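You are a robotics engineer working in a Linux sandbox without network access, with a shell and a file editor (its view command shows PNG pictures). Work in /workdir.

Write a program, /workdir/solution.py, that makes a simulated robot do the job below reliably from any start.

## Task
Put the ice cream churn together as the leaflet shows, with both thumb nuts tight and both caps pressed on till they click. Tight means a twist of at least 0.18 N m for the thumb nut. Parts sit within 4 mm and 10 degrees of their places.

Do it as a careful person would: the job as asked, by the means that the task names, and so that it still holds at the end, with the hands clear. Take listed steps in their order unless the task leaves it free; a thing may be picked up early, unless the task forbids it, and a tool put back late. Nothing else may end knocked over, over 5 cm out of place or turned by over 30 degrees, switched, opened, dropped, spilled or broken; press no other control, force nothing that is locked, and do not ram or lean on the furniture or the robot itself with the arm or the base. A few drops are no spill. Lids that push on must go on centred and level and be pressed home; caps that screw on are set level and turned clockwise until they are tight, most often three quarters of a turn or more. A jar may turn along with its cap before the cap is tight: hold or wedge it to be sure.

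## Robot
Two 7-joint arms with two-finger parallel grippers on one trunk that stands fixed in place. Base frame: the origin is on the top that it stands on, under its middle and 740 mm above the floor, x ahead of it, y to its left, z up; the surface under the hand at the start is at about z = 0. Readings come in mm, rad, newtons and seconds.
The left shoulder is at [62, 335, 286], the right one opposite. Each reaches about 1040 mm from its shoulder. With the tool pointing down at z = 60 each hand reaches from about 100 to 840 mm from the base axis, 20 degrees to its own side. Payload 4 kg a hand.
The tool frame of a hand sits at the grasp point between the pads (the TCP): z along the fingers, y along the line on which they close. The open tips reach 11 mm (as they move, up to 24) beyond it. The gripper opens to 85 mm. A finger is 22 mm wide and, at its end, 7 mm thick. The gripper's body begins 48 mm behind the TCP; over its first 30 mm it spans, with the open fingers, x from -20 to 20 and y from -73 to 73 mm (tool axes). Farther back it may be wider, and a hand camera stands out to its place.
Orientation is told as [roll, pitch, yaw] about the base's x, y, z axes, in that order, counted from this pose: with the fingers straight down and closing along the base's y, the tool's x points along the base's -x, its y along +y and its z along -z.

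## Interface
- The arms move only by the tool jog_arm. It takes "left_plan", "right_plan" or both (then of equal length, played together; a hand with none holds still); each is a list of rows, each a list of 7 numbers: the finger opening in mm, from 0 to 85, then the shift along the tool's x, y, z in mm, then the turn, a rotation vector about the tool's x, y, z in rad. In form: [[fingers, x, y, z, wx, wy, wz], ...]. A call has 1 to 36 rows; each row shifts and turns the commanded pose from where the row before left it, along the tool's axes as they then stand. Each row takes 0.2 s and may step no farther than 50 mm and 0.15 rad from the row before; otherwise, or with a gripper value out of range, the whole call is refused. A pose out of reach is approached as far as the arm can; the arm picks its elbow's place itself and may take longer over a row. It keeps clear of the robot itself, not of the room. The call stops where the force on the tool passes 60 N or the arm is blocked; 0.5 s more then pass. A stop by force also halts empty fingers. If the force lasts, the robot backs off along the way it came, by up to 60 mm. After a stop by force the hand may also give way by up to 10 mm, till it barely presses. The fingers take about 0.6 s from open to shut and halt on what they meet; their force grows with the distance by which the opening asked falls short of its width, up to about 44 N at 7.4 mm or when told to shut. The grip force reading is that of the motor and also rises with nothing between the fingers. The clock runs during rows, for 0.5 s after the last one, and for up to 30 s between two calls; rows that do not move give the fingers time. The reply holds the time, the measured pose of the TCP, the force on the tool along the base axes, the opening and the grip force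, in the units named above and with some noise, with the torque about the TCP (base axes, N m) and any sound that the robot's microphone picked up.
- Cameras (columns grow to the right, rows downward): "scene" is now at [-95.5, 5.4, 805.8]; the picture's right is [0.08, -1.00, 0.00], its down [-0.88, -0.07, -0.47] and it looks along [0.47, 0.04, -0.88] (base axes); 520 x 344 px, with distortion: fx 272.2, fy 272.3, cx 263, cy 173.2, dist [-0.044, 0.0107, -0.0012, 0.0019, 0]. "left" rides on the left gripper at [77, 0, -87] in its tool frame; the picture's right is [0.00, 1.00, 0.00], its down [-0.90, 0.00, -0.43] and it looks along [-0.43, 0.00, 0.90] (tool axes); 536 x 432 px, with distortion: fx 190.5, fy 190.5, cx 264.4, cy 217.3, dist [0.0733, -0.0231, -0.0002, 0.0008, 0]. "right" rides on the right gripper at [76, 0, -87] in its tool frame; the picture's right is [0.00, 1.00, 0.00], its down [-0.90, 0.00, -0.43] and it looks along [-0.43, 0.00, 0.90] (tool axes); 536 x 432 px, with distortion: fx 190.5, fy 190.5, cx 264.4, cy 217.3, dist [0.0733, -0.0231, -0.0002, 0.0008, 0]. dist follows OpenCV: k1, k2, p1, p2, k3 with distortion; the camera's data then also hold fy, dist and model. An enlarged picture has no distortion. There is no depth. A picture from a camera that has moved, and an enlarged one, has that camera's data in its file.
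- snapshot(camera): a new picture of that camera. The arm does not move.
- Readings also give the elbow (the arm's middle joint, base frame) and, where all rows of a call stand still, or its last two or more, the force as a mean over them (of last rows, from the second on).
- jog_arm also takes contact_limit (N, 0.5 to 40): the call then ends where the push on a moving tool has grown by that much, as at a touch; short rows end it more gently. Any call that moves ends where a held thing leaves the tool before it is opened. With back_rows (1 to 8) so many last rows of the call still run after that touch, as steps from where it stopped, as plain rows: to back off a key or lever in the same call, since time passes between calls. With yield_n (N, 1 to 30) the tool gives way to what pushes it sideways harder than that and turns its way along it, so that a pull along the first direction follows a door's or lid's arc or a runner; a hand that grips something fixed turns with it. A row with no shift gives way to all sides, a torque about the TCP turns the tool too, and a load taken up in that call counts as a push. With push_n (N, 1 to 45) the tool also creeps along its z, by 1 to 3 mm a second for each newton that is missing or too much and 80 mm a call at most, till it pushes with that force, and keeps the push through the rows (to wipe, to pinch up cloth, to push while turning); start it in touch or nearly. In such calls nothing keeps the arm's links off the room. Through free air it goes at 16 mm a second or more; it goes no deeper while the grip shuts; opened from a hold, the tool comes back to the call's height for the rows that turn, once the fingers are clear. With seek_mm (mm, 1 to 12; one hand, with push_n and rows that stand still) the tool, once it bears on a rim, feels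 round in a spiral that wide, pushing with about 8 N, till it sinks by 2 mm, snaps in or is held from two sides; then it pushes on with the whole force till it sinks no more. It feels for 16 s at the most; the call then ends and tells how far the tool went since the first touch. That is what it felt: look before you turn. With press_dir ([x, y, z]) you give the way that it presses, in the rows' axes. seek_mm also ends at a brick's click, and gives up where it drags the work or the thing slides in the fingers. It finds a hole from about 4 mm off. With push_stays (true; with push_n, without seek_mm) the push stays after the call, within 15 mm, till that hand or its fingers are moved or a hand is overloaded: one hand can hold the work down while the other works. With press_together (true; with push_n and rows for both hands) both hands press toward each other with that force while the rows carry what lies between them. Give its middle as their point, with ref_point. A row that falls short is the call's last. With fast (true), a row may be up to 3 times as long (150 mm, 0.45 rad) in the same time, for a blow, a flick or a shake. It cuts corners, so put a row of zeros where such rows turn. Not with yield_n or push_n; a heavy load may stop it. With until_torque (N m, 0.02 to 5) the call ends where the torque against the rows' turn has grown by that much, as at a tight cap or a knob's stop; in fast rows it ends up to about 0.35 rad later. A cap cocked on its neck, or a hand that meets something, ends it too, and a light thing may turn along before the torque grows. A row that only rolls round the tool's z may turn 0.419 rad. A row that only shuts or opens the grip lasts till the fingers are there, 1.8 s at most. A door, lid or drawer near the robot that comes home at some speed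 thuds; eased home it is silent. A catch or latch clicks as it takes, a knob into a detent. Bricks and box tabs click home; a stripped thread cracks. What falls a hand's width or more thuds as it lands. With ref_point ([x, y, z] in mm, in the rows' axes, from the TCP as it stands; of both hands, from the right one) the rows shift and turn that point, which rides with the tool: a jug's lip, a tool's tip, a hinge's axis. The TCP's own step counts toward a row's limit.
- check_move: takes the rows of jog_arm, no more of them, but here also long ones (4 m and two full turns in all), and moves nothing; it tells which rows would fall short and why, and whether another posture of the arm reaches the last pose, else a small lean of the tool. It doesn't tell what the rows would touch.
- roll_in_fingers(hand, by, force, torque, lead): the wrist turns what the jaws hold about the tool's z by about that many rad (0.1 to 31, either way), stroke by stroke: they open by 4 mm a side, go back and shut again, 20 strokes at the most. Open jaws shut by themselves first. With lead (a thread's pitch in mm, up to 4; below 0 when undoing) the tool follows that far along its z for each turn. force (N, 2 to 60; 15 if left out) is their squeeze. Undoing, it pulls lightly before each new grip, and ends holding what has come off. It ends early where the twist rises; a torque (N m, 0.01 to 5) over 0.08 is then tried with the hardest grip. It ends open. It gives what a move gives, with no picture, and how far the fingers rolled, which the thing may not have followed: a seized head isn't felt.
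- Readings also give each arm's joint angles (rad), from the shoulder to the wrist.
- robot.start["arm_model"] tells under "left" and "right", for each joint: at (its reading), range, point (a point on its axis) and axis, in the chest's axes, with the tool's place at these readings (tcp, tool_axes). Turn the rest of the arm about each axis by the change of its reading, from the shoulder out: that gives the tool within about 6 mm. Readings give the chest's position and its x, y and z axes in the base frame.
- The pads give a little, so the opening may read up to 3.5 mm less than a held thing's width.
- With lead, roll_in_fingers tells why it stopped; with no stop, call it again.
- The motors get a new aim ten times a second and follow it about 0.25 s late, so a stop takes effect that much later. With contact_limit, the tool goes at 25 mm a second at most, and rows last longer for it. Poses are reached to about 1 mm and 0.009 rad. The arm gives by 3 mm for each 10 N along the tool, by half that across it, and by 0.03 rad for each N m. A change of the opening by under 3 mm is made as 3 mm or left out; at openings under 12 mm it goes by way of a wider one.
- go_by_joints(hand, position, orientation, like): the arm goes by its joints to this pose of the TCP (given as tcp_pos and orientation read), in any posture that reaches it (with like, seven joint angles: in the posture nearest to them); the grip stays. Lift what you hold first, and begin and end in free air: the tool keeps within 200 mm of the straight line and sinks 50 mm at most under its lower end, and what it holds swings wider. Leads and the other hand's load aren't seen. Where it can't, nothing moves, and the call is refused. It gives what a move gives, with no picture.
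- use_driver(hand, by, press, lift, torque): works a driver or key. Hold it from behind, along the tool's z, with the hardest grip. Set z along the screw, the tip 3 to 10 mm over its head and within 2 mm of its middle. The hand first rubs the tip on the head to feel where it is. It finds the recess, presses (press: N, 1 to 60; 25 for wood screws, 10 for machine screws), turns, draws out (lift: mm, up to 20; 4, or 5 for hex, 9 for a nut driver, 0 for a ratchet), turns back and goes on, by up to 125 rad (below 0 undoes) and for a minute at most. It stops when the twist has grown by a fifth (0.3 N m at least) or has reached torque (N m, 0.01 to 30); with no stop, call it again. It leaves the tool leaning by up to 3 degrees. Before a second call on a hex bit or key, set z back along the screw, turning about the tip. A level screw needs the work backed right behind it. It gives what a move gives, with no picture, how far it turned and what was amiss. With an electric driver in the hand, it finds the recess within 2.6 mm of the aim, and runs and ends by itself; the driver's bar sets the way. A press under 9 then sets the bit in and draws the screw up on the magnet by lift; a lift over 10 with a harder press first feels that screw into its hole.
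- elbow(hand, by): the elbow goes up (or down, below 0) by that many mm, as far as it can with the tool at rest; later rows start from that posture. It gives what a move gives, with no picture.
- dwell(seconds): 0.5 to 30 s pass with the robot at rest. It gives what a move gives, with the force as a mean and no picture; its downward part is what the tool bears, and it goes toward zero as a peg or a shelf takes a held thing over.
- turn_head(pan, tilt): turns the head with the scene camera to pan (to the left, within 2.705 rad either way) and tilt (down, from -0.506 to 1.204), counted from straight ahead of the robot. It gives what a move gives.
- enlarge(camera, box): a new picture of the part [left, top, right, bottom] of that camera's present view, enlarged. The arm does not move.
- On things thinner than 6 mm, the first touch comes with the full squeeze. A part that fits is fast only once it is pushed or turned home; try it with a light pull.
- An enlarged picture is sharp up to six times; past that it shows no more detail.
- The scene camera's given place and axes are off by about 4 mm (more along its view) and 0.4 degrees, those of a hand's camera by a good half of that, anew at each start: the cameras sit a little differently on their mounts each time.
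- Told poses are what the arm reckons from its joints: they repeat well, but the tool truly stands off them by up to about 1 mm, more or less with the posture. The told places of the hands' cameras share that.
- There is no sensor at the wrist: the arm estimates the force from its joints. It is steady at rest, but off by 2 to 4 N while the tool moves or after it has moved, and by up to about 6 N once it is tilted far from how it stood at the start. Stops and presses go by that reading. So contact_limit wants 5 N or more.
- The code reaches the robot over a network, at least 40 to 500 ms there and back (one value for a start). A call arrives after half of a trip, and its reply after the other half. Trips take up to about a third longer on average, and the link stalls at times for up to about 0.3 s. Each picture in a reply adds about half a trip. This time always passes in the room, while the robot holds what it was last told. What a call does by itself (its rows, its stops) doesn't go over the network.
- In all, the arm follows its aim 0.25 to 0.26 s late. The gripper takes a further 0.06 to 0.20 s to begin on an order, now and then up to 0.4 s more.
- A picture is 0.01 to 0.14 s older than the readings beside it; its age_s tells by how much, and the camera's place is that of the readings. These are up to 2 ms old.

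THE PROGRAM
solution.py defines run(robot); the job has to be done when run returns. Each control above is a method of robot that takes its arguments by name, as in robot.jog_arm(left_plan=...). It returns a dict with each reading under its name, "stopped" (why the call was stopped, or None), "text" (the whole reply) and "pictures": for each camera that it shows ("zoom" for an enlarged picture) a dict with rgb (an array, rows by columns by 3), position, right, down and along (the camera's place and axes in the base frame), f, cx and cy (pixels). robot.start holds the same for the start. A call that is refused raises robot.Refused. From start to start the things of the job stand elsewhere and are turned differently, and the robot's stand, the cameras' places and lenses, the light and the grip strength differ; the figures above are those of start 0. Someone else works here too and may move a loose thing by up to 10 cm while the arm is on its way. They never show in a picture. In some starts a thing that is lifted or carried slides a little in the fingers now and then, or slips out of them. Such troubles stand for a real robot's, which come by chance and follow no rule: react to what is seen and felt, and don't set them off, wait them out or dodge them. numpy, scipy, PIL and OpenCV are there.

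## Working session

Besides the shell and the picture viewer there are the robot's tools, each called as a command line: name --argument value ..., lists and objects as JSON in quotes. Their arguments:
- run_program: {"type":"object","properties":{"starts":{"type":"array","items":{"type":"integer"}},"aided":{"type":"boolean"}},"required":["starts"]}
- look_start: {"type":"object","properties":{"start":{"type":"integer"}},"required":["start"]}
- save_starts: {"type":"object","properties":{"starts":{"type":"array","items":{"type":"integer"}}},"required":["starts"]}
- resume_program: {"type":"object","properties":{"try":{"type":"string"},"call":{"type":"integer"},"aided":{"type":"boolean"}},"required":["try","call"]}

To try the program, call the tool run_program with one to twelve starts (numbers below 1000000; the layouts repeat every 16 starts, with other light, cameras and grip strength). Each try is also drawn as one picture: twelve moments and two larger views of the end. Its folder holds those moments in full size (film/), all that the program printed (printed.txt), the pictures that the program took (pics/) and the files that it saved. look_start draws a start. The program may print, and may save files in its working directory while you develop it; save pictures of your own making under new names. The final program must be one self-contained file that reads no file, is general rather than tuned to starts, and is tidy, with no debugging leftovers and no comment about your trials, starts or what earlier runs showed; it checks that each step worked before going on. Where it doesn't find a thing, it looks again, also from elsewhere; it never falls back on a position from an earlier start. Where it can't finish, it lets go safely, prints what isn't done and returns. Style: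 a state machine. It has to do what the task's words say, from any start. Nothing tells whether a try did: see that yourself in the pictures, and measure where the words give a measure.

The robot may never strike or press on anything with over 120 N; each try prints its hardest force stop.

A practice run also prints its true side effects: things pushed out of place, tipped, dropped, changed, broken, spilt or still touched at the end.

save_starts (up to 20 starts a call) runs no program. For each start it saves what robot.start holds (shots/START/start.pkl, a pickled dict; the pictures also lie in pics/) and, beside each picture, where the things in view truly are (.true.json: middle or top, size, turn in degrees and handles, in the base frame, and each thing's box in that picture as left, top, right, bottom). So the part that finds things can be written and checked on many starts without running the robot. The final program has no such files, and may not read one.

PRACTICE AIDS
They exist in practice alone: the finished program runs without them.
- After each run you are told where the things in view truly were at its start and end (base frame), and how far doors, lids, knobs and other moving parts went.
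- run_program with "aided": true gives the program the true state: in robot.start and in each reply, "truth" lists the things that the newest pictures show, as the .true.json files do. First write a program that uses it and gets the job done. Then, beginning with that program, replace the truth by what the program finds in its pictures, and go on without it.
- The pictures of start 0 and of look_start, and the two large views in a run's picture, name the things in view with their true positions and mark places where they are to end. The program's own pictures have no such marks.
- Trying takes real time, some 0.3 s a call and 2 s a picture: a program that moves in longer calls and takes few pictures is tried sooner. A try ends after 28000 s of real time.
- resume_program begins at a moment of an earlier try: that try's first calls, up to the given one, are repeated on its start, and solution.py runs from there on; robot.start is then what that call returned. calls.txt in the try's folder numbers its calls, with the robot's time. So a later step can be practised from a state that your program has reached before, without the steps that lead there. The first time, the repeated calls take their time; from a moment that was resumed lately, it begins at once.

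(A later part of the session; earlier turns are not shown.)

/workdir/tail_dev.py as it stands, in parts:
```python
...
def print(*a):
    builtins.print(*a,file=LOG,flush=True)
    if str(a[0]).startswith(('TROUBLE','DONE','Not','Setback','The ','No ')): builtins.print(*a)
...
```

```bash
cd /workdir && sed -n 1495,1545p solution.py; sed -n 1676,2259p solution.py
```

```text
# ---------------------------------------------------------------------------------- planning

class Step:
    """One part to be fitted.

    It goes onto the point `mouth` of its support and sinks `depth` from there until it rests.
    Its seat is the same after a turn by `period`. `marks` are the points of the support that
    are looked at to find the mouth.
    """

    def __init__(self, kind, support, mouth, depth, period, marks=None):
        self.kind, self.support, self.mouth, self.depth = kind, support, np.array(mouth, float), depth
        self.period, self.marks = period, np.array(marks or [mouth], float)

    def seat(self, bench):
        """Where the part is to come to rest, with its x pointing away from the churn's middle."""
        support = bench.the(self.support)
        yaw = yaw_of((bench.the(TUB) if self.support is CAN else support).place) + np.pi * (self.mouth[0] < 0)
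        return upright(*(apply(support.place, self.mouth) - self.askew(bench) - UP * self.depth), yaw)

    def askew(self, bench):
        """How far the mouth lies aside of the seat: the dasher may lean in its socket until the lid is on."""
        if self.kind not in (SCRAPER, LID):
            return np.zeros(3)
        place = bench.the(DASHER).place
        return apply(place, self.mouth) - apply(upright(*place[:3, 3], yaw_of(place)), self.mouth)


STUDS = [(STUD_OFFSET, 0, STUD_TOP), (-STUD_OFFSET, 0, STUD_TOP)]
BLADES = [(BLADE_OFFSET, 0, BLADE_TOP), (-BLADE_OFFSET, 0, BLADE_TOP)]
TANG, PIN = (0, 0, SHAFT_TOP), (PIN_OFFSET, 0, PIN_TOP)
STEPS = [
    Step(CAN, TUB, (0, 0, 33), 33 - TUB_FLOOR, np.pi, STUDS),
    Step(DASHER, CAN, (0, 0, SOCKET_TOP), 23, np.pi),
    Step(SCRAPER, DASHER, BLADES[0], BLADE_TOP - BAR_TOP, 2 * np.pi),
    Step(SCRAPER, DASHER, BLADES[1], BLADE_TOP - BAR_TOP, 2 * np.pi),
    Step(LID, DASHER, TANG, 71, ROUND),
    Step(BRIDGE, TUB, (0, 0, STUD_TOP), STUD_TOP - EAR_TOP, np.pi, STUDS),
    Step(COLLAR, DASHER, TANG, 34, ROUND),
    Step(NUT, TUB, STUDS[0], 14 - THREAD_LENGTH, ROUND),
    Step(NUT, TUB, STUDS[1], 14 - THREAD_LENGTH, ROUND),
    Step(CRANK, DASHER, TANG, 26, np.pi),
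    Step(SHAFT_CAP, DASHER, TANG, 10, ROUND),
    Step(GRIP, CRANK, PIN, PIN_TOP - CRANK_TOP, ROUND),
    Step(GRIP_CAP, CRANK, PIN, 9, ROUND),
]
AWKWARD, TUB_SLIDE, RUN_UP = 16.0, 44.0, 20.0


class Job:
    """The state machine. Each state is a method that returns the next one."""

    def __init__(self, robot):
        self.robot, self.bench, self.hands = robot, Bench(), {}
        for name in ("left", "right"):
            self.hands[name] = Hand(robot, name, self.hands, self.bench)
        self.steps = list(STEPS)
        self.wanted = [TUB, RACK, CAN, LID, BRIDGE, CRANK, GRIP, NUT, NUT, COLLAR, SHAFT_CAP, GRIP_CAP]
        self.hand = self.plan = self.lost = None
        self.missed, self.tub_slid = [], False
        self.setbacks = self.plans = self.tries = self.presses = 0

    def run(self):
        state = self.clear_view
        while state:
            try:
                state = state()
            except (Trouble, self.robot.Refused, ValueError, IndexError) as trouble:
                print(f"Setback: {trouble}.")
                self.setbacks += 1
                state = self.recover if self.setbacks <= MOST_SETBACKS else self.give_up
                state = state if self.steps else None

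    @property
    def step(self):
        return self.steps[0]

    def seat(self):
        """The seat of this step, turned as planned."""
        return self.step.seat(self.bench) @ self.plan.goal

    def take_over(self, hand):
        """Let this hand work and the other one rest."""
        for other in self.hands.values():
            if other is not hand:
                other.park()
        self.hand = hand
        hand.get_ready()

    # Looking for things

    def robot_bodies(self):
        return [np.r_[low, high] for low, high in zip(MAST_JOINTS, MAST_JOINTS[1:])] + [
            body for hand in self.hands.values() for body in hand.bodies()]

    def head_view(self, pan):
        self.robot.turn_head(pan=pan, tilt=HEAD_TILT)
        return View(self.robot.snapshot(camera="scene")["pictures"]["scene"])

    def head_sight(self, view):
        def zoom(points, margin):
            return View(self.robot.enlarge(camera="scene", box=view.frame_round(points, margin))["pictures"]["zoom"])

        neck = np.r_[MAST_JOINTS[-1], apply(view.camera, (0, 90, 120) + 14 * BALL)]
        return Sight(view, zoom, self.bench.table, self.robot_bodies() + [neck])

    def hand_sight(self, hand, focus=None):
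        return Sight(hand.snapshot(), hand.close_up, self.bench.table, self.robot_bodies(), focus)

    def lookouts(self, focus):
        """Take a hand high over one point of the table after another, the nearest to the focus first."""
        points = sorted(self.bench.table.grid(150, 50), key=lambda point: np.linalg.norm(point - focus))
        for point in [focus] + [point for point in points if np.linalg.norm(point - focus) > 70]:
            ways = []
            for hand in self.hands.values():
                wished = np.r_[hand.polar(upright(*point))[:2] - (0, 60), 330, 0, 0]
                station = hand.within_reach(wished)
                effort = hand.effort([hand.from_polar(station)], hand.hull(), self.bench.discs())
                ways.append((effort + abs(station[1] - wished[1]) / 20 + 4 * (hand is not self.hand), hand, station))
            effort, hand, station = min(ways, key=lambda way: way[0])
            if effort < 25:
                self.take_over(hand)
                route = hand.checked_route(hand.from_polar(station))
                if route:
                    hand.move(route)
                    yield hand

    def sights(self):
        """Ever new sights of the table, beginning where a lost part was last."""
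        if self.lost:
            focus = self.lost.place[:3, 3] * (1, 1, 0)
            yield from (self.hand_sight(hand, focus) for hand in islice(self.lookouts(focus), 4))
            self.hand.park()
        yield from (self.head_sight(self.head_view(pan)) for pan in HEAD_PANS[::-1])
        self.robot.turn_head(pan=0, tilt=HEAD_TILT)
        yield from (self.hand_sight(hand) for hand in self.hands.values())
        if not self.lost:
            tubs = [part.place[:3, 3] for part in self.bench.parts if part.kind is TUB]
            focus = tubs[0] if tubs else self.bench.table.frame[:3, 3]
        yield from (self.hand_sight(hand) for hand in self.lookouts(focus))

    def pick_out(self, sight, kind):
        """Note a wanted thing if the sight shows it, but not where it was twice sought in vain."""
        lost = self.lost and self.lost.kind is kind
        missed = [part for part in self.missed if part.kind is kind]
        known = self.bench.parts + [part for part in missed
                                    if sum(apart(part.place, other.place) < 25 for other in missed) > 1]

        def is_new(place):
            return all(apart(place, other.place) > 20 for other in known if other.kind is kind)

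        hints = [part.place @ place for part in known if lost and part.kind is RACK
                 for racked, place in zip(RACKED, RACK_PLACES) if racked is kind and is_new(part.place @ place)]
        part = sight.recognise(kind, kind.rests if lost else [kind.standing], known, hints)
        if part and is_new(part.place):
            part.upset = bool(lost)
            self.wanted.remove(kind)
            self.bench.parts.append(part)
            if kind is RACK:
                self.bench.parts += [Part(racked, part.place @ place) for racked, place in zip(RACKED, RACK_PLACES)]
            if kind is TUB and lost:
                self.bench.shift_churn(self.lost.place)

    def lose(self, part):
        """Forget where a part is, so that it is looked for. Returns the state that does so."""
        self.bench.parts.remove(part)
        self.wanted.append(part.kind)
        self.lost = part
        return self.search

    # Measuring

    def locate(self, hand, part, extent, marks=None):
        """Measure a part that lies within `extent` mm of where it was. Returns whether it is there."""
        kind, screens = part.kind, self.bench.screens(part)
        if hand.load:
            screens.append((hand.load.kind.shape, hand.load_place()))
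        if marks is None:
            views = [hand.close_up(part.corners(), extent + 4)]
        else:
            views = [hand.close_up(apply(part.place, [mark, mark - 26 * UP]), extent + 16) for mark in marks]
        foot, loose = part.rest.foot_of(part.place), part.fitted and kind in (DASHER, CRANK)
        sway = 0.012 if loose or part.rest is not kind.standing else 1e-4

        def fit(lean, extent):
            return fit_rest(kind.shape, part.rest, views, foot @ pose(turn=(*lean, 0)), extent,
                            min(0.015 * extent, 0.3), screens, sway=sway)

        place, share = fit((0, 0), extent)
        if loose and share < SHARP_FIT:
            leaning = [fit(lean, 4) for lean in product(spaced(0.05, 0.024), repeat=2)]
            place, share = clearest(leaning + [(place, share + 0.05)])
        if share >= GOOD_FIT:
            part.place = place
        return share >= GOOD_FIT

    def measure_load(self, hand):
        """Measure how the part lies in the fingers, unless it is mostly hidden. Returns how far it was off.

        The first look, while the part still rests where it was measured, shows how far its
        edges mislead and how clearly they show. Later looks are corrected by as much.
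        """
        kind, place, screens = hand.load.kind, hand.load_place(), self.bench.screens(hand.load)
        view, twist = hand.close_up(apply(place, kind.corners), 12), 0.09 if kind in (BRIDGE, CRANK) else 0
        pivot = hand.tool @ pose(hand.hold.middle, (0, -facing_and_lean(hand.hold.tool)[1], 0))
        spread = np.array([1, 0.3, 1, 0.004, 0.03, 0.003 + twist / 5])
        if len(Edges(kind.shape, place, view, screens).points) < 0.4 * len(Edges(kind.shape, place, view).points):
            return 0.0
        seeming = place @ hand.first_look[0] if hand.first_look else place
        found, share = settle_on_edges(kind.shape, [view], seeming, spread, screens, pivot)
        if hand.first_look:
            for swing in (0, 0.2, 1.3):
                slid, slid_share = clearest(
                    settle_on_edges(kind.shape, [view], start, spread, screens, pivot)
                    for start in slide_search(kind.shape, view, seeming, pivot, swing, twist, screens))
                shift = min(np.linalg.norm((slid - found)[:3, 3]), 25)
                if slid_share > max(share + 0.06 + shift / 100, 0.6 * hand.first_look[1]):
                    found, share = slid, slid_share
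                if swing and share > 0.6 * hand.first_look[1]:
                    break
        else:
            level = tool_pose(pivot[:3, 3], facing_and_lean(hand.tool)[0])
            resting, _ = settle_on_edges(kind.shape, [view], place, spread * (1, 1, 0.03, 1, 0.3, 1), screens, level)
            hand.first_look = inverse(resting) @ found, share
        found = found @ inverse(hand.first_look[0])
        hand.in_hand = inverse(hand.tool) @ found
        return np.linalg.norm(found[:3, 3] - place[:3, 3])

    def place_on_seat(self, hand, part):
        """Where on or above its seat the part is seen, or None. Unless it shows on the seat, more views are taken."""
        shape, seat, screens = part.kind.shape, part.place, self.bench.screens(part)
        turns, swing = (np.arange(0, part.rest.period, 0.4), 0.2) if part.upset else ([0], 0.06)
        feet = [seat @ upright(0, 0, height, turn) for height in np.arange(0, self.step.depth + 3, 4) for turn in turns]
        base, views = raised(hand.aim, 15), []
        for rank in range(3):
            if rank:
                hand.travel(self.viewpoint(hand, base, part, [UP * part.kind.height], 60, rank))
            views.append(hand.close_up(np.r_[part.corners(), part.corners() + UP * 20], 8))
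            for used in (views[-1:], views)[:len(views)]:
                fits = [fit_rest(shape, part.rest, used, foot, 3, swing, screens, 1.5, 0.01) for foot in feet]
                place, share = max(fits, key=lambda fit: fit[1] + 0.1 * part.sits_as(fit[0]))
                if share > CLEAR_FIT and part.sits_as(place):
                    return place
        return place if share > CLEAR_FIT else None

    def calibrate(self, hand):
        """Find how the hand's camera truly sits, by viewing the tub's ears from four sides."""
        tub, views, marks = self.bench.the(TUB), [], []
        for twist in np.array([2.2, 0.75, -0.75, -2.2]) * (1 if hand.polar(hand.aim)[3] > 0 else -1):
            hand.travel(hand.from_polar(hand.within_reach(np.r_[hand.polar(tub.place)[:2], 290, twist, 0])))
            for x in (STUD_OFFSET, -STUD_OFFSET):
                view = hand.close_up(apply(tub.place, [(x, 0, EAR_TOP), (x, 0, STUD_TOP)]), 36)
                foot = level_search(TUB.shape, [view], tub.place, np.eye(4), 20, count=1)[0]
                views.append(view)
                marks.append((view, (x, 0, EAR_TOP), view.project(apply(foot, (x, 0, EAR_TOP)))))

        def model(values, view):
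            return (tub.place @ upright(values[0], values[1], 0, values[2]),
                    view.camera @ pose(values[3:6], values[6:]))

        def misses(values):
            pixels = [view.pixels(apply(inverse(model(values, view)[1]) @ model(values, view)[0], point)) - pixel
                      for view, point, pixel in marks]
            return np.r_[np.ravel(pixels) / 3, values / spread]

        spread = np.array([10, 10, 0.05, 3, 3, 3, 0.005, 0.005, 0.005])
        start = least_squares(misses, np.zeros(9), x_scale=spread, loss="soft_l1").x
        values, share = adjust(TUB.shape, views, model, spread, start=start)
        if share > CLEAR_FIT:
            tub.place = model(values, views[0])[0]
            hand.mount, hand.calibrated = hand.mount @ pose(values[3:6], values[6:]), True

    def viewpoint(self, hand, base, part, marks, radius, rank=0):
        """A pose of the tool near the base from which its camera sees the marks on a part well."""
        hull, discs, screens = hand.hull(), self.bench.discs(), self.bench.screens(part)
        facing, options = facing_and_lean(base)[0], []
        for height, forward, sideways in product((0, 35, 70), (-80, -60, -40, -20, 0, 30),
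                                                 (-85, -55, -35, 0, 35, 55, 85)):
            shift = sideways * heading(facing + np.pi / 2) - forward * heading(facing) + height * UP
            tool = shifted(base, shift)
            held = [(hand.load.kind.shape, tool @ hand.in_hand)] if hand.load else []
            edges = Edges(part.kind.shape, part.place, View(hand.lens.picture, tool, hand.gap + 2, hand.mount),
                          screens + held, margin=3)
            blur = max(edges.blur_at(part.place, mark, radius) for mark in marks)
< truncated lines 287-323 >
...el(-UP * 30, 2, 6)
        part.place, part.rest, part.upset = at_height(hand.load_place(), place[2, 3]), rest, True
        part.place[:3, :3] = place[:3, :3]
        hand.let_go()

    # States

    def clear_view(self):
        """Take both hands up and aside."""
        for hand in self.hands.values():
            hand.follow(hand.straight(at_height(hand.aim, hand.rest[2, 3])))
            hand.set_posture(ELBOW_ASIDE)
            hand.parked = True
        return self.survey

    def survey(self):
        """Find the table's outline and the leaflet that stands on it."""
        views = [self.head_view(pan) for pan in HEAD_PANS]
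        self.bench.table = Table(views)
        sights = [self.head_sight(view) for view in views] + [self.hand_sight(hand) for hand in self.hands.values()]
        self.bench.parts = [Part(LEAFLET, find_leaflet(sights, self.bench.table))]
        return self.search

    def search(self):
        """Look from ever new places until all that is wanted has been seen."""
        for sight in self.sights():
            for kind in list(self.wanted):
                self.pick_out(sight, kind)
            if not self.wanted or self.lost and self.lost.kind not in self.wanted:
                break
        self.robot.turn_head(pan=0, tilt=HEAD_TILT)
        needed = [kind for kind in self.wanted if kind in (TUB, RACK, self.step.kind)]
        if needed and self.missed:
            self.missed = []
            return self.search
        self.lost = None
        if needed:
            print("Not found: " + ", ".join(kind.name for kind in needed) + ".")
        return self.give_up if needed else self.prepare

    def prepare(self):
        """Measure both hands' cameras while the tub's ears are still bare."""
        for hand in self.hands.values():
            if not hand.calibrated:
                self.take_over(hand)
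                self.calibrate(hand)
                if not hand.calibrated:
                    self.lose(self.bench.the(TUB))
                    raise Trouble("the tub's ears were not seen clearly")
        return self.choose

    def choose(self):
        """Choose the part, the hand and the hold for the next move."""
        kind, self.plans = self.step.kind, self.plans + 1
        parts = [part for part in self.bench.parts if part.kind is kind and not part.fitted]
        if not parts:
            return self.search
        upset = [part for part in parts if part.upset]
        self.plan = easiest(Planner(part, self.step, self.bench, list(self.hands.values()), self.hand).plan()
                            for part in upset or parts)
        if self.plan.effort == np.inf or self.plans > MOST_PLANS:
            print(f"No hand can take the {kind.name}.")
            return self.give_up if self.tub_slid else self.make_room
        self.plan.part.place = self.plan.start
        self.take_over(self.plan.hand)
        self.hand.opening = self.plan.hold.opening
        return self.approach if self.is_feasible(self.plan) else self.choose

    def make_room(self):
        """Slide the tub a little way, once, in case a part lies too close to it for the fingers."""
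        tub, self.plan, self.plans, self.tub_slid = self.bench.the(TUB), None, 0, True
        for _, hand, tool, way in tub_pushes(self.step.kind, self.bench, self.hands.values())[:8]:
            self.take_over(hand)
            hand.opening, before, stroke = 0.0, tub.place, way * (RUN_UP + TUB_SLIDE)
            route = hand.checked_route(backed_off(tool, 70), [tool, shifted(tool, stroke)])
            if route:
                hand.move(route)
                hand.go(tool, 10)
                hand.feel(stroke, 3, 35)
                tub.place = shifted(before, way * max((hand.tool - tool)[:3, 3] @ way - RUN_UP, 0))
                self.bench.shift_churn(before)
                hand.go(backed_off(shifted(hand.aim, -way * RUN_UP), 70), 10)
                break
        return self.choose

    def approach(self):
        """Go over the part and see how it lies now."""
        hand, part, rest = self.hand, self.plan.part, self.plan.part.rest
        hand.mishaps.append(part.place @ self.plan.hold.tool)
        hand.travel(hover(part.place, self.plan.hold))
        if part.upset and part.kind.compact:
            seen, _ = tell_rest(part, hand.close_up(part.corners(), 25), part.kind.rests, self.bench.screens(part))
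            part.upset = seen.rest is not rest
            part.place, part.rest = seen.place, seen.rest
        if not self.locate(hand, part, 22):
            print(f"The {part.kind.name} is not where it was.")
            self.missed.append(part)
            return self.lose(part)
        hand.mishaps.pop()
        part.turn_like(self.plan.start)
        moved = apart(self.plan.start, part.place) > 3 or angle_between(self.plan.start, part.place) > 0.1
        return self.choose if moved or part.rest is not rest else self.take

    def take(self):
        """Go in, look once more, close the fingers and lift the part."""
        hand, part, hold = self.hand, self.plan.part, self.plan.hold
        hand.mishaps.append(part.place @ hold.tool)
        ready = backed_off(part.place @ hold.tool, hold.depth + 12)
        if hand.follow(hand.straight(ready, 5), contact_limit=8) or not self.locate(hand, part, 3):
            self.lose(part)
            raise Trouble(f"the {part.kind.name} is no longer where it was")
        grasp = part.place @ hold.tool
        hand.go_exactly(backed_off(grasp, hold.depth + 8), hold.middle, 0.5)
        if hand.feel((grasp - hand.tool)[:3, 3], 4, 7) and np.linalg.norm((grasp - hand.tool)[:3, 3]) > 2.5:
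            part.upset = True
            raise Trouble(f"the fingers met something at the {part.kind.name}")
        hand.hold = hold
        hand.set_fingers(0)
        if not hand.grips():
            hand.set_fingers(hold.opening)
            self.lose(part)
            raise Trouble(f"the fingers did not close on the {part.kind.name}")
        hand.mishaps.pop()
        hand.load, hand.first_look, part.held = part, None, True
        hand.in_hand = between_pads(inverse(hand.tool) @ part.place, hold)
        self.measure_load(hand)
        hand.go(raised(hand.aim, 30 if part.place[2, 3] < 20 and part.kind is not DASHER else 55), 8)
        return self.set_down if self.plan.rest else self.carry

    def set_down(self):
        """Put the held part on the planned spot of the table."""
        self.put_down(self.plan.goal, self.plan.rest)
        return self.choose

    def carry(self):
        """Bring the part near its seat and measure the seat."""
        hand, step = self.hand, self.step
        support = self.bench.the(step.support)
        base = raised(self.over(self.seat()), 10) @ inverse(hand.in_hand)
        hand.travel(self.viewpoint(hand, base, support, step.marks, 31, self.tries % 2))
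        marks = None if step.kind in (DASHER, SCRAPER) else step.marks
        if not (self.locate(hand, support, 6, marks) or self.locate(hand, support, 25)):
            print(f"The {support.kind.name} is not seen where it was.")
            return self.retry
        self.measure_load(hand)
        return self.insert

    def insert(self):
        """Lower the part onto the mouth of its support and on to its seat."""
        hand, step, part = self.hand, self.step, self.plan.part
        seat = shifted(self.seat(), RETRY_SHIFTS[self.tries])
        mouth = shifted(seat, step.askew(self.bench) + UP * step.depth)
        over, entry = self.over(raised(mouth, -step.depth)), raised(mouth, 10)
        if angle_between(hand.in_hand, inverse(hand.hold.tool)) > 0.4:
            return self.retake
        hand.go(raised(over, 10) @ inverse(hand.in_hand))
        hand.bring(over)
        if over[2, 3] > entry[2, 3] + 5:
            if hand.feel(UP * (entry[2, 3] - over[2, 3] + 4), 5, 8):
                return self.retry
            hand.bring(entry)
        if self.measure_load(hand) > 0.5:
            hand.bring(entry)
        for limit in (6, 12, 20):
            if limit > 12 and hand.lowest() > mouth[2, 3] - 1.5:
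                break
            hand.lower(mouth, seat, limit)
            if hand.lowest() > seat[2, 3] + 3:
                self.measure_load(hand)
            if seat[2, 3] - 6.5 < hand.lowest() < seat[2, 3] + 3:
                part.place, part.rest, part.fitted, part.upset = self.seat(), part.kind.standing, True, False
                if part.kind is LID:
                    dasher = self.bench.the(DASHER)
                    dasher.place = upright(*dasher.place[:3, 3], yaw_of(dasher.place))
                hand.let_go()
                return self.inspect
        return self.retry

    def retry(self):
        """Lift a part that did not go in, to measure again or to take it anew."""
        print(f"The {self.step.kind.name} did not go in.")
        self.tries += 1
        self.hand.rise()
        if self.tries >= len(RETRY_SHIFTS):
            return self.give_up
        return self.retake if self.tries % 3 == 0 and self.step.kind is not DASHER else self.carry

    def retake(self):
        """Put the held part back on the table, to take it anew."""
        hand, part = self.hand, self.hand.load
        planner = Planner(part, self.step, self.bench, [hand], hand)
        places = [place for _, place in sorted((planner.grasp(hand, hand.hold, part.kind.standing, spot)
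                                                for spot in self.bench.free_spots(part, 12)), key=lambda way: way[0])]
        reached = (place for place in places
                   if hand.checked_route(raised(place, 40) @ hand.hold.tool, [place @ hand.hold.tool] * 3))
        self.put_down(next(reached, places[0]), part.kind.standing)
        return self.choose

    def inspect(self):
        """See that the part sits on its seat. One that was felt to land there may be hidden."""
        hand, part = self.hand, self.plan.part
        hand.set_fingers(max(hand.opening, 30))
        place = self.place_on_seat(hand, part)
        if place is None and part.upset:
            print(f"The {part.kind.name} is not on its seat.")
            return self.lose(part)
        part.upset = False
        if place is not None and not part.sits_as(place):
            print(f"The {part.kind.name} does not sit right.")
            part.place, part.fitted = upright(*place[:3, 3], yaw_of(place)), False
            return self.choose
        self.tries = 0
        return {NUT: self.screw, SHAFT_CAP: self.press, GRIP_CAP: self.press}.get(part.kind, self.advance)

    def screw(self):
        """Run the nut down its thread, until the twist rises, and tighten it."""
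        hand, nut, hold = self.hand, self.plan.part, self.plan.hold
        bottom = self.seat()[2, 3] - THREAD_LENGTH

        def roll(by, force, torque):
            hand.go(shifted(hand.aim, (nut.place @ hold.tool - hand.aim)[:3, 3]))
            turned, hard = hand.roll(by, force, torque)
            nut.place = at_height(nut.place, max(nut.place[2, 3] - THREAD_PITCH * turned / (2 * np.pi), bottom))
            return hard

        hand.opening, above = hold.opening, backed_off(nut.place @ hold.tool, hold.depth + 8)
        hand.travel(raised(above, 30))
        hand.go_exactly(above, hold.middle, 0.5)
        hand.feel(-UP * (hold.depth + 8), 4, 7)
        tight = any(roll(15.0, 20, SNUG[self.tries]) for _ in range(5))
        for _ in range(2):
            tight |= roll(2.0, 60, TIGHT)
        hand.go(raised(hand.aim, hold.depth + 38), 10)
        self.tries += 1
        if self.tries < len(SNUG) and not (tight and nut.place[2, 3] < bottom + 1.5):
            return self.screw
        return self.advance if tight else self.give_up

    def press(self):
        """Press the caps with shut fingers, harder each time, until each has been heard to click."""
        caps = [part for part in self.bench.parts if part.fitted and part.kind in (SHAFT_CAP, GRIP_CAP)]
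        if self.hand.caps_home >= len(caps):
            return self.advance
        if self.presses >= 6:
            return self.give_up
        earlier = len(caps) == 2 and (self.hand.caps_home == 0 or self.presses % 2)
        cap, self.presses = self.bench.the(SHAFT_CAP) if earlier else self.plan.part, self.presses + 1
        top, hull, discs = apply(cap.place, UP * cap.kind.height), gripper_hull(0), self.bench.discs()
        slant = pose(top, 0.07 * (cap.kind is GRIP_CAP) * self.bench.the(CRANK).place[:3, 1])
        ways = [(hand.effort([raised(tool, 10), raised(tool, 40)], hull, discs) + 3 * (hand is not self.hand)
                 + 0.2 * angle_between(tool, hand.aim), hand, tool) for hand in self.hands.values()
                for tool in (slant @ tool_pose(UP * fingertip(0), k * ROUND) for k in range(24))]
        _, hand, tool = min(ways, key=lambda way: way[0])
        self.take_over(hand)
        hand.opening = 0.0
        hand.travel(raised(tool, 40))
        for force in PRESS_FORCES:
            hand.go_exactly(raised(tool, 6), (0, 0, 20), 0.5)
            if hand.caps_home >= len(caps) or hand.press(force, raised(tool, 10)):
                break
        hand.go(raised(tool, 40))
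        return self.press

    def advance(self):
        """Go on to the next step."""
        self.steps.pop(0)
        self.plans = self.tries = self.presses = 0
        for hand in self.hands.values():
            hand.mishaps.clear()
        return self.choose if self.steps else self.finish

    def recover(self):
        """Get clear after a setback and work out how to go on."""
        hand = self.hand
        if hand is None:
            return self.search if self.bench.parts else self.clear_view
        if hand.load and not hand.grips():
            part = hand.load
            part.place, part.rest = hand.load_place(), part.kind.standing
            over_seat = not self.plan.rest and apart(part.place, self.seat()) < 15
            hand.unload()
            hand.set_fingers(hand.hold.opening)
            if over_seat:
                part.place, part.fitted, part.upset = self.seat(), True, True
            else:
                self.lose(part)
        hand.rise()
        if hand.load:
            hand.get_ready()
            return self.set_down if self.plan.rest else self.retry
        if self.lost:
            return self.search
        return self.inspect if self.plan and self.plan.part.fitted and self.plans else self.prepare

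    def give_up(self):
        """Say what is not done, put down what is held and draw the hands clear."""
        print("Not done: " + ", ".join(step.kind.name for step in self.steps) + ".")
        try:
            if self.hand and self.hand.load:
                self.retake()
        finally:
            self.steps = []
        for hand in self.hands.values():
            hand.park()

    def finish(self):
        for hand in self.hands.values():
            hand.park()
        print("The churn is put together.")


def run(robot):
    Job(robot).run()
```

```bash
cd /workdir && sed -n 60,260p runs/055_start80/calls.txt | cut -c1-170; cat runs/055_start80/pics/103_zoom.json
```

```text
60 86.3 s check_move
61 91.4 s jog_arm
62 91.7 s enlarge
63 92.2 s enlarge
64 92.7 s check_move
65 96.9 s jog_arm
66 98.8 s elbow
67 100.2 s jog_arm
68 100.5 s enlarge
69 101.0 s enlarge
70 101.6 s check_move
71 105.8 s jog_arm
72 107.5 s elbow
73 108.9 s jog_arm
74 109.2 s enlarge
75 109.7 s enlarge
76 110.5 s check_move
77 118.5 s jog_arm
78 119.9 s jog_arm
79 125.4 s go_by_joints
80 129.7 s go_by_joints
81 130.2 s check_move
82 137.4 s jog_arm
83 137.8 s enlarge
84 138.3 s enlarge
85 138.9 s check_move
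86 143.9 s jog_arm
87 144.2 s enlarge
88 144.7 s enlarge
89 145.3 s check_move
90 149.5 s jog_arm
91 151.4 s elbow
92 152.8 s jog_arm
93 153.1 s enlarge
94 153.6 s enlarge
95 154.2 s check_move
96 158.4 s jog_arm
97 160.2 s elbow
98 161.7 s jog_arm
99 162.0 s enlarge
100 162.5 s enlarge
101 163.3 s check_move
102 163.6 s check_move
103 171.1 s jog_arm
104 171.4 s enlarge
105 172.1 s check_move
106 172.5 s check_move
107 176.4 s jog_arm
108 176.7 s enlarge
109 179.0 s jog_arm
110 179.3 s enlarge
111 181.6 s jog_arm
112 183.6 s jog_arm
113 186.1 s jog_arm
114 187.7 s jog_arm
115 188.0 s enlarge
116 190.2 s jog_arm
117 190.8 s check_move
118 191.2 s check_move
119 196.8 s jog_arm
120 197.1 s enlarge
121 197.6 s enlarge
122 199.1 s enlarge
123 202.2 s jog_arm
124 204.2 s jog_arm
125 206.3 s jog_arm
126 208.3 s jog_arm
127 210.4 s jog_arm
128 214.6 s jog_arm
129 216.6 s jog_arm
130 218.7 s jog_arm
131 220.7 s jog_arm
132 221.0 s enlarge
133 226.2 s jog_arm
134 227.4 s jog_arm
135 229.2 s jog_arm
136 231.9 s jog_arm
137 233.5 s jog_arm
138 233.8 s enlarge
139 234.6 s check_move
140 242.2 s jog_arm
141 248.2 s go_by_joints
142 252.4 s go_by_joints
143 252.8 s check_move
144 253.2 s check_move
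145 261.3 s jog_arm
146 263.5 s jog_arm
147 263.9 s enlarge
148 266.2 s jog_arm
149 266.6 s enlarge
150 268.8 s jog_arm
151 271.4 s jog_arm
152 273.4 s jog_arm
153 273.7 s enlarge
154 276.6 s jog_arm
155 277.1 s check_move
156 277.4 s check_move
157 283.7 s jog_arm
158 284.0 s enlarge
159 284.5 s enlarge
160 286.9 s jog_arm
161 288.9 s jog_arm
162 291.0 s jog_arm
163 295.0 s jog_arm
164 297.0 s jog_arm
165 299.1 s jog_arm
166 299.4 s enlarge
167 304.9 s jog_arm
168 306.1 s jog_arm
169 308.0 s jog_arm
170 310.6 s jog_arm
171 312.3 s jog_arm
172 312.7 s enlarge
173 313.9 s check_move
174 314.3 s check_move
175 320.3 s jog_arm
176 320.7 s enlarge
177 323.0 s jog_arm
178 323.4 s enlarge
179 325.6 s jog_arm
180 327.6 s jog_arm
181 329.9 s jog_arm
182 330.2 s enlarge
183 333.0 s jog_arm
184 333.7 s check_move
185 334.0 s check_move
186 341.0 s jog_arm
187 341.3 s enlarge
188 342.2 s enlarge
189 344.6 s jog_arm
190 346.6 s jog_arm
191 348.7 s jog_arm
192 350.5 s jog_arm
193 352.6 s jog_arm
194 354.5 s jog_arm
195 355.0 s enlarge
196 362.9 s jog_arm
197 364.1 s jog_arm
198 365.7 s jog_arm
199 368.1 s jog_arm
200 369.7 s jog_arm
201 370.0 s enlarge
202 371.6 s check_move
203 371.9 s check_move
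204 378.7 s jog_arm
205 379.0 s enlarge
206 381.4 s jog_arm
207 381.8 s enlarge
208 384.1 s jog_arm
209 386.1 s jog_arm
210 388.1 s jog_arm
211 389.9 s jog_arm
212 390.2 s enlarge
213 393.0 s jog_arm
214 393.6 s check_move
215 393.9 s check_move
216 400.3 s jog_arm
217 400.6 s enlarge
218 401.4 s enlarge
219 403.7 s jog_arm
220 405.7 s jog_arm
221 407.7 s jog_arm
222 409.7 s jog_arm
223 411.5 s jog_arm
224 413.5 s jog_arm
225 415.6 s jog_arm
226 415.9 s enlarge
227 418.4 s jog_arm
228 420.4 s jog_arm
229 423.3 s jog_arm
230 424.5 s jog_arm
231 424.8 s enlarge
232 427.3 s jog_arm
233 428.5 s jog_arm
234 428.8 s enlarge
235 432.3 s jog_arm
236 433.5 s jog_arm
237 433.8 s enlarge
238 436.4 s jog_arm
239 437.1 s check_move
240 437.4 s check_move
241 441.6 s jog_arm
242 441.9 s enlarge
243 442.7 s enlarge
244 445.1 s jog_arm
245 447.1 s jog_arm
246 449.1 s jog_arm
247 451.2 s jog_arm
248 453.2 s jog_arm
249 455.0 s jog_arm
250 457.0 s jog_arm
251 459.0 s jog_arm
252 459.3 s enlarge
253 467.1 s jog_arm
254 468.3 s jog_arm
255 470.1 s jog_arm
256 472.5 s jog_arm
257 474.6 s jog_arm
258 474.9 s enlarge
259 476.8 s check_move
260 483.7 s jog_arm
{"position": [489.5, 8.6, 377.4], "right": [0.0158, -0.9999, -0.0032], "down": [-0.9042, -0.0156, 0.4269], "along": [-0.4269, -0.0038, -0.9043], "f": 1152.2, "cx": 674.4, "cy": 188.5, "age_s": 0.112}
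```

```bash
cd /workdir && cat > /tmp/insp.py <<'E'
import re,sys,glob,os
for n in range(80,92):
    d=f'runs/055_start{n}'
    calls=[l.split() for l in open(d+'/calls.txt') if re.match(r'\d+ ',l)]
    t=[float(c[1]) for c in calls]; nm=[c[3] for c in calls]; no=[int(c[0]) for c in calls]
    out=[]
    for i in range(6,len(calls)):
        if nm[i]=='enlarge' and nm[i-5:i]==['jog_arm']*5 and 0.9<t[i-4]-t[i-5]<2.2 and t[i-5]-t[i-6]>3.2:
            out.append((no[i],t[i]))
    print(n,out[:7])
E
python3 /tmp/insp.py; ls runs/055_start80/pics | grep png | sed -n 75,115p | tr '\n' ' '
```

```text
80 [(138, 233.8), (172, 312.7), (201, 370.0), (258, 474.9), (328, 633.2), (358, 686.3), (392, 742.8)]
81 [(136, 208.5), (171, 282.9), (205, 344.4), (235, 399.3), (309, 525.7), (341, 577.4), (373, 628.9)]
82 [(132, 185.5), (172, 262.2), (211, 317.4), (273, 431.6), (360, 583.4), (474, 995.9), (547, 1355.3)]
83 [(180, 252.8), (221, 336.6), (269, 419.6), (301, 478.7), (375, 611.5), (406, 660.5), (442, 732.7)]
84 [(152, 268.9), (197, 370.8), (268, 513.6), (327, 646.7), (397, 787.1), (435, 874.6), (469, 946.3)]
85 [(244, 383.1), (284, 450.4), (324, 513.9), (364, 597.5), (465, 779.3), (498, 833.4), (552, 952.6)]
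86 [(184, 336.3), (228, 438.0), (261, 510.1), (304, 615.1), (385, 807.8), (420, 893.1), (480, 1040.8)]
87 [(142, 207.4), (182, 292.1), (217, 352.5), (280, 461.7), (367, 601.3), (398, 650.6), (437, 726.8)]
88 [(179, 273.7), (209, 330.8), (278, 485.7), (317, 577.3), (395, 744.5), (427, 803.8), (456, 855.1)]
89 [(168, 229.5), (204, 301.5), (210, 313.3), (270, 412.4), (327, 527.2), (426, 698.5), (456, 748.7)]
90 [(134, 231.8), (165, 287.0), (171, 299.5), (213, 392.5), (285, 541.9), (354, 674.0), (384, 729.3)]
91 [(139, 204.9), (177, 285.9), (211, 345.8), (369, 596.0), (397, 643.9), (424, 687.9), (473, 990.0)]
186_zoom.png 187_zoom.png 195_zoom.png 202_zoom.png 206_zoom.png 208_zoom.png 213_zoom.png 218_zoom.png 219_zoom.png 227_zoom.png 234_zoom.png 238_zoom.png 240_zoom.png 246_zoom.png 251_zoom.png 252_zoom.png 261_zoom.png 266_zoom.png 269_zoom.png 273_zoom.png 278_zoom.png 279_zoom.png 289_zoom.png 295_zoom.png 307_zoom.png 310_zoom.png 314_zoom.png 319_zoom.png 320_zoom.png 324_zoom.png 332_zoom.png 341_zoom.png 343_zoom.png 349_zoom.png 354_zoom.png 355_zoom.png 356_zoom.png 364_zoom.png 370_zoom.png 374_zoom.png 379_zoom.png 
```

```bash
cd /workdir && cat > /tmp/insp2.py <<'E'
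import re,sys,glob,os
from PIL import Image, ImageDraw
def load(n):
    d=f'runs/055_start{n}'
    calls=[l.split() for l in open(d+'/calls.txt') if re.match(r'\d+ ',l)]
    en=[(int(c[0]),float(c[1])) for c in calls if c[3]=='enlarge']
    pics=sorted(glob.glob(d+'/pics/*_zoom.png'),key=lambda p:int(os.path.basename(p).split('_')[0]))
    return en,pics
for n in range(80,92):
    en,pics=load(n); print(n,len(en),len(pics))
ranges={80:(460,600),81:(390,490),82:(420,540),83:(470,570),84:(630,750),85:(590,740),86:(600,760),87:(450,560),88:(570,700),89:(500,660),90:(520,640),91:(440,570)}
for group,name in (((80,81,82,83,84,85),'a'),((86,87,88,89,90,91),'b')):
    W=Image.new('RGB',(12*150,len(group)*170)); dr=ImageDraw.Draw(W)
    for r,n in enumerate(group):
        en,pics=load(n)
        sel=[(e,p) for e,p in zip(en,pics) if ranges[n][0]<=e[1]<=ranges[n][1]][:12]
        for c,(e,p) in enumerate(sel):
            im=Image.open(p).convert('RGB'); im.thumbnail((148,155)); W.paste(im,(c*150,r*170+12)); dr.text((c*150+2,r*170),f'{n} {os.path.basename(p)[:3]} t{e[1]:.0f}',fill=(255,255,0))
    W.save(f'/tmp/scr_{name}.png')
E
python3 /tmp/insp2.py
```

```text
80 168 168
81 156 156
82 160 160
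83 184 184
84 180 180
85 233 233
86 193 193
87 171 171
88 186 186
89 199 199
90 166 166
91 171 171
```

View /tmp/scr_a.png

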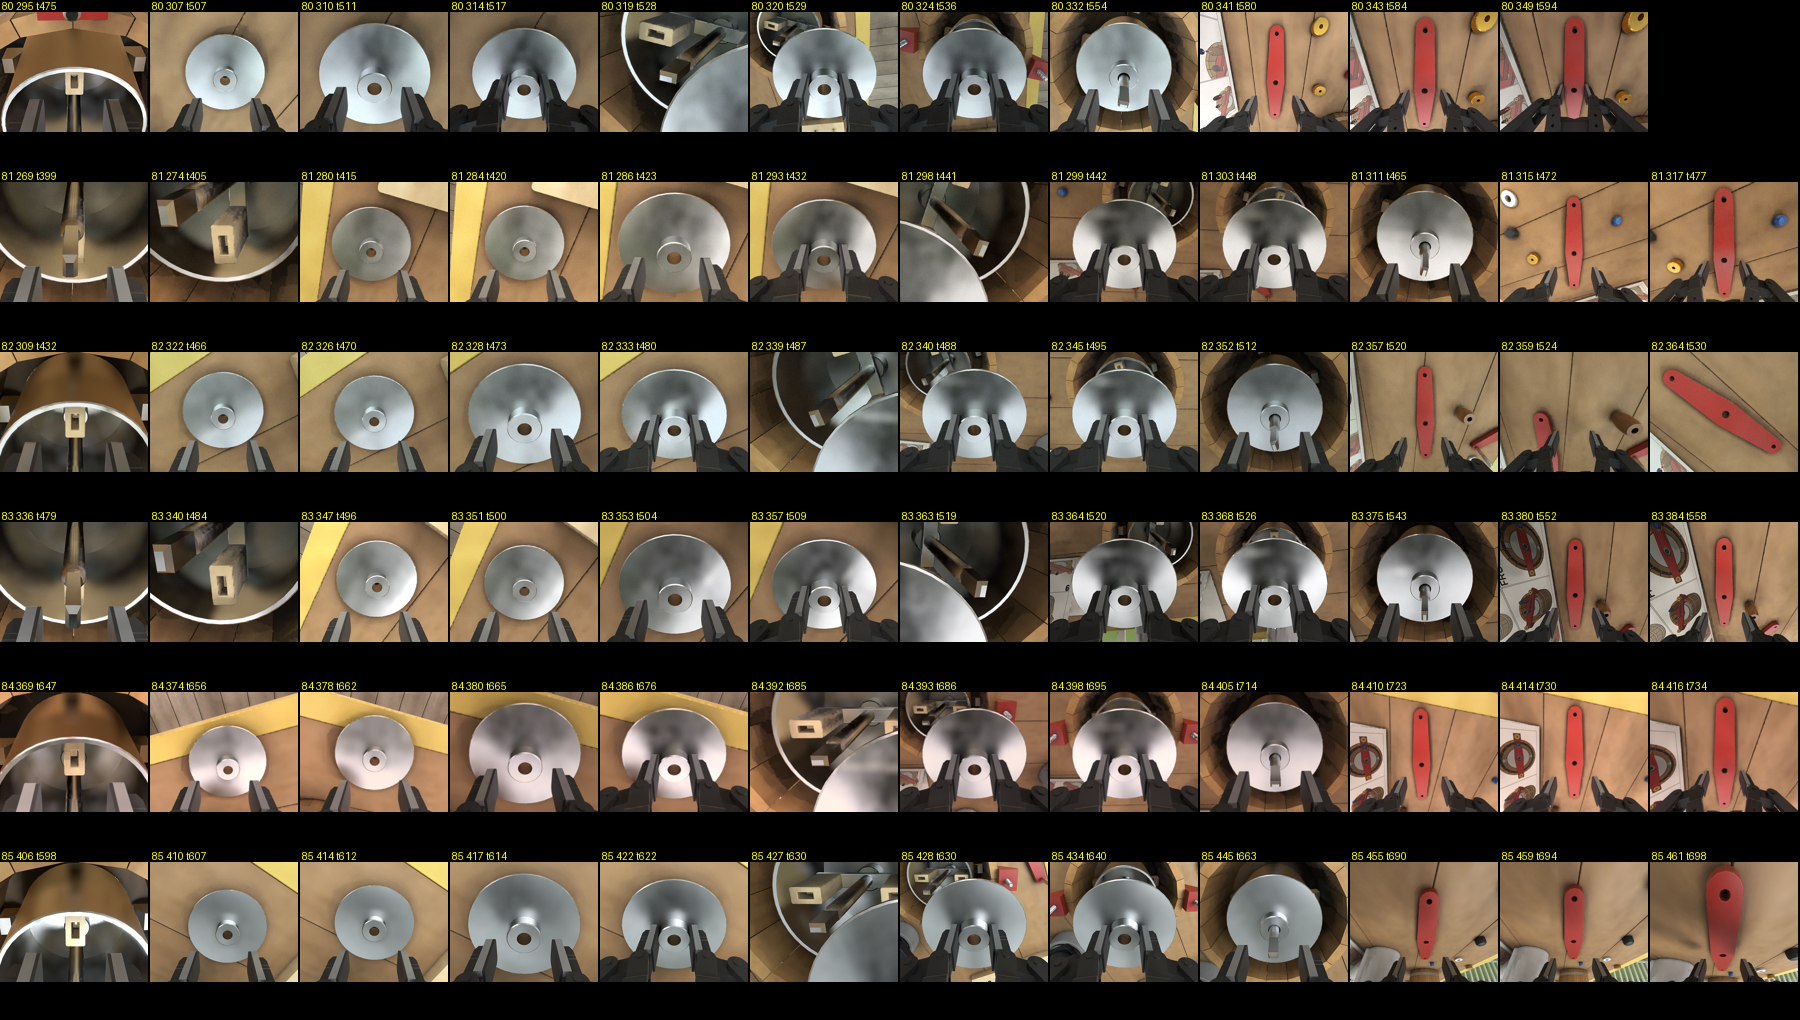

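View /tmp/scr_b.png

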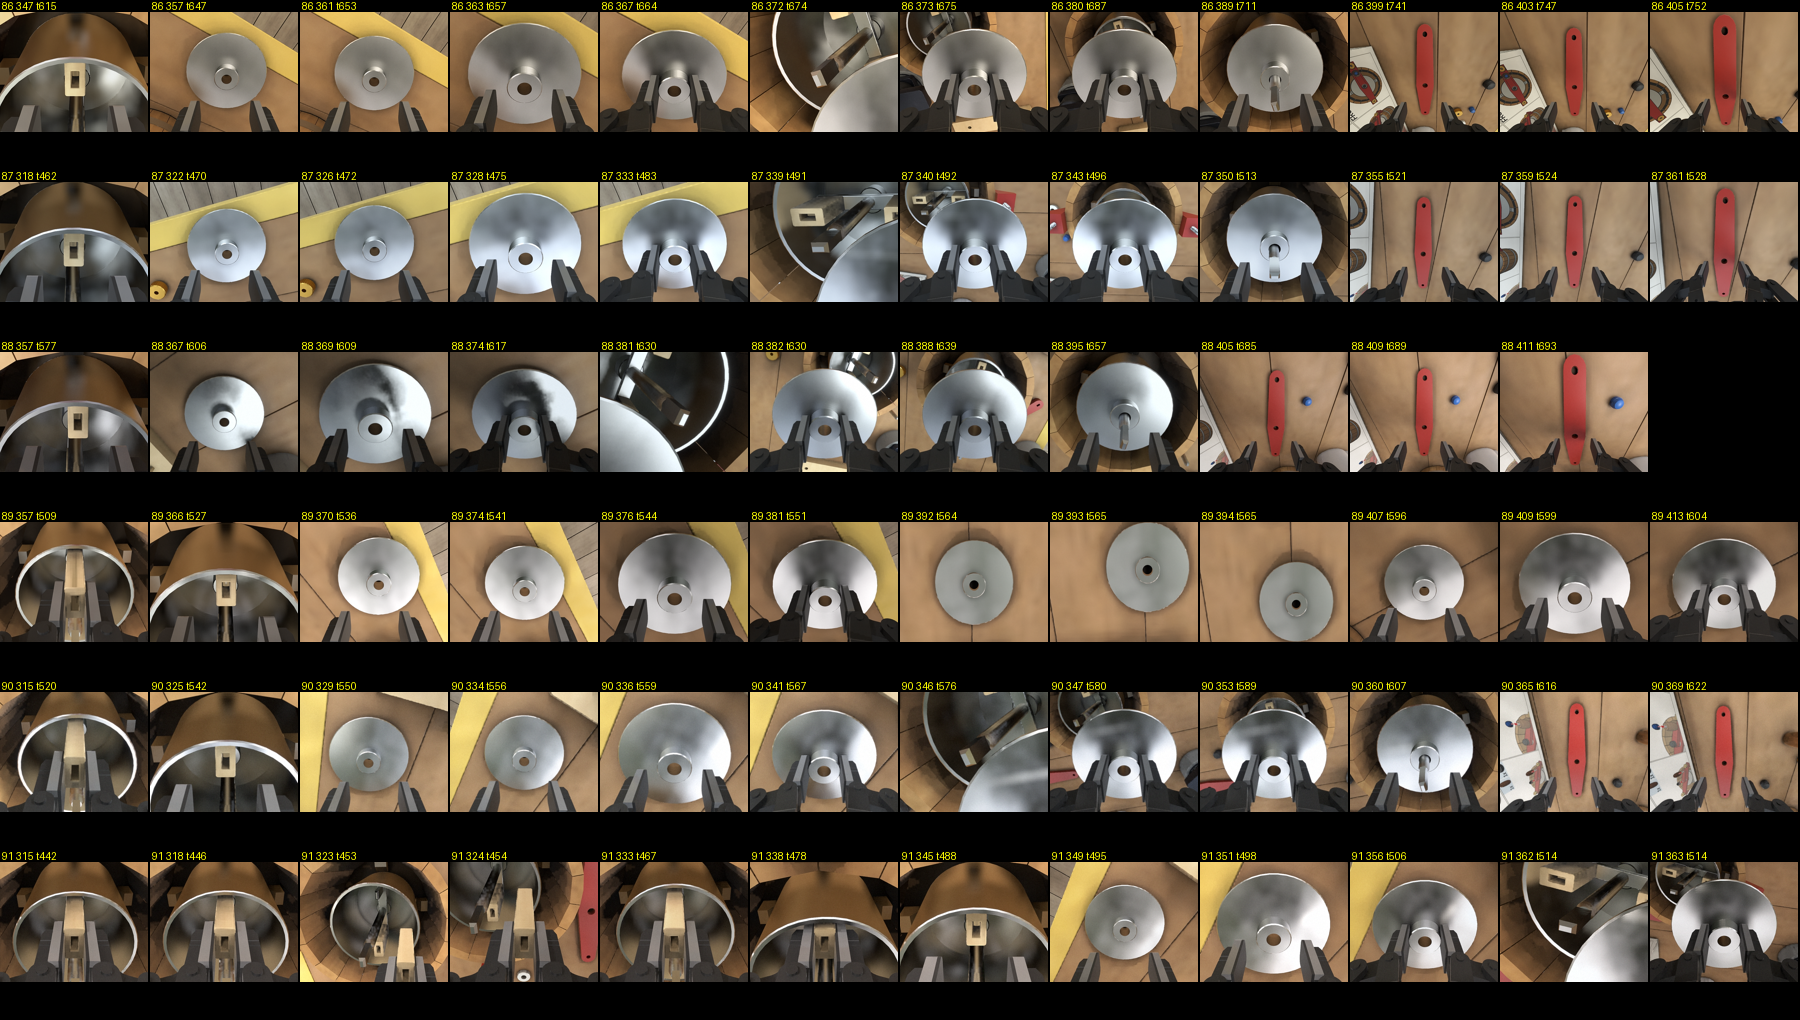

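```bash
cd /workdir && cat > /tmp/insp3.py <<'E'
import re,sys,glob,os
from PIL import Image, ImageDraw
def load(n):
    d=f'runs/055_start{n}'
    calls=[l.split() for l in open(d+'/calls.txt') if re.match(r'\d+ ',l)]
    en=[(int(c[0]),float(c[1])) for c in calls if c[3]=='enlarge']
    pics=sorted(glob.glob(d+'/pics/*_zoom.png'),key=lambda p:int(os.path.basename(p).split('_')[0]))
    return en,pics
first={80:370.0,81:344.4,82:317.4,83:419.6,84:513.6,85:513.9,86:510.1,87:352.5,88:485.7,89:412.4,90:392.5,91:345.8}
second={80:475,81:405,82:432,83:484,84:647,85:598,86:615,87:462,88:577,89:527,90:542,91:488}
W=Image.new('RGB',(6*300,4*270)); dr=ImageDraw.Draw(W)
for k,n in enumerate(range(80,92)):
    en,pics=load(n)
    for j,tt in enumerate((first[n],second[n])):
        i=min(range(len(en)),key=lambda i:abs(en[i][1]-tt))
        if j==0 and en[i+1][1]-en[i][1]<7 and n in (81,83): i+=1
        im=Image.open(pics[i]).convert('RGB'); im.thumbnail((298,255))
        x,y=((k%3)*2+j)*300,(k//3)*270
        W.paste(im,(x,y+12)); dr.text((x+2,y),f'{n} #{j+1} {os.path.basename(pics[i])[:3]} t{en[i][1]:.0f}',fill=(255,255,0))
W.save('/tmp/scr_c.png')
E
python3 /tmp/insp3.py
```

```text
(no output)
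```

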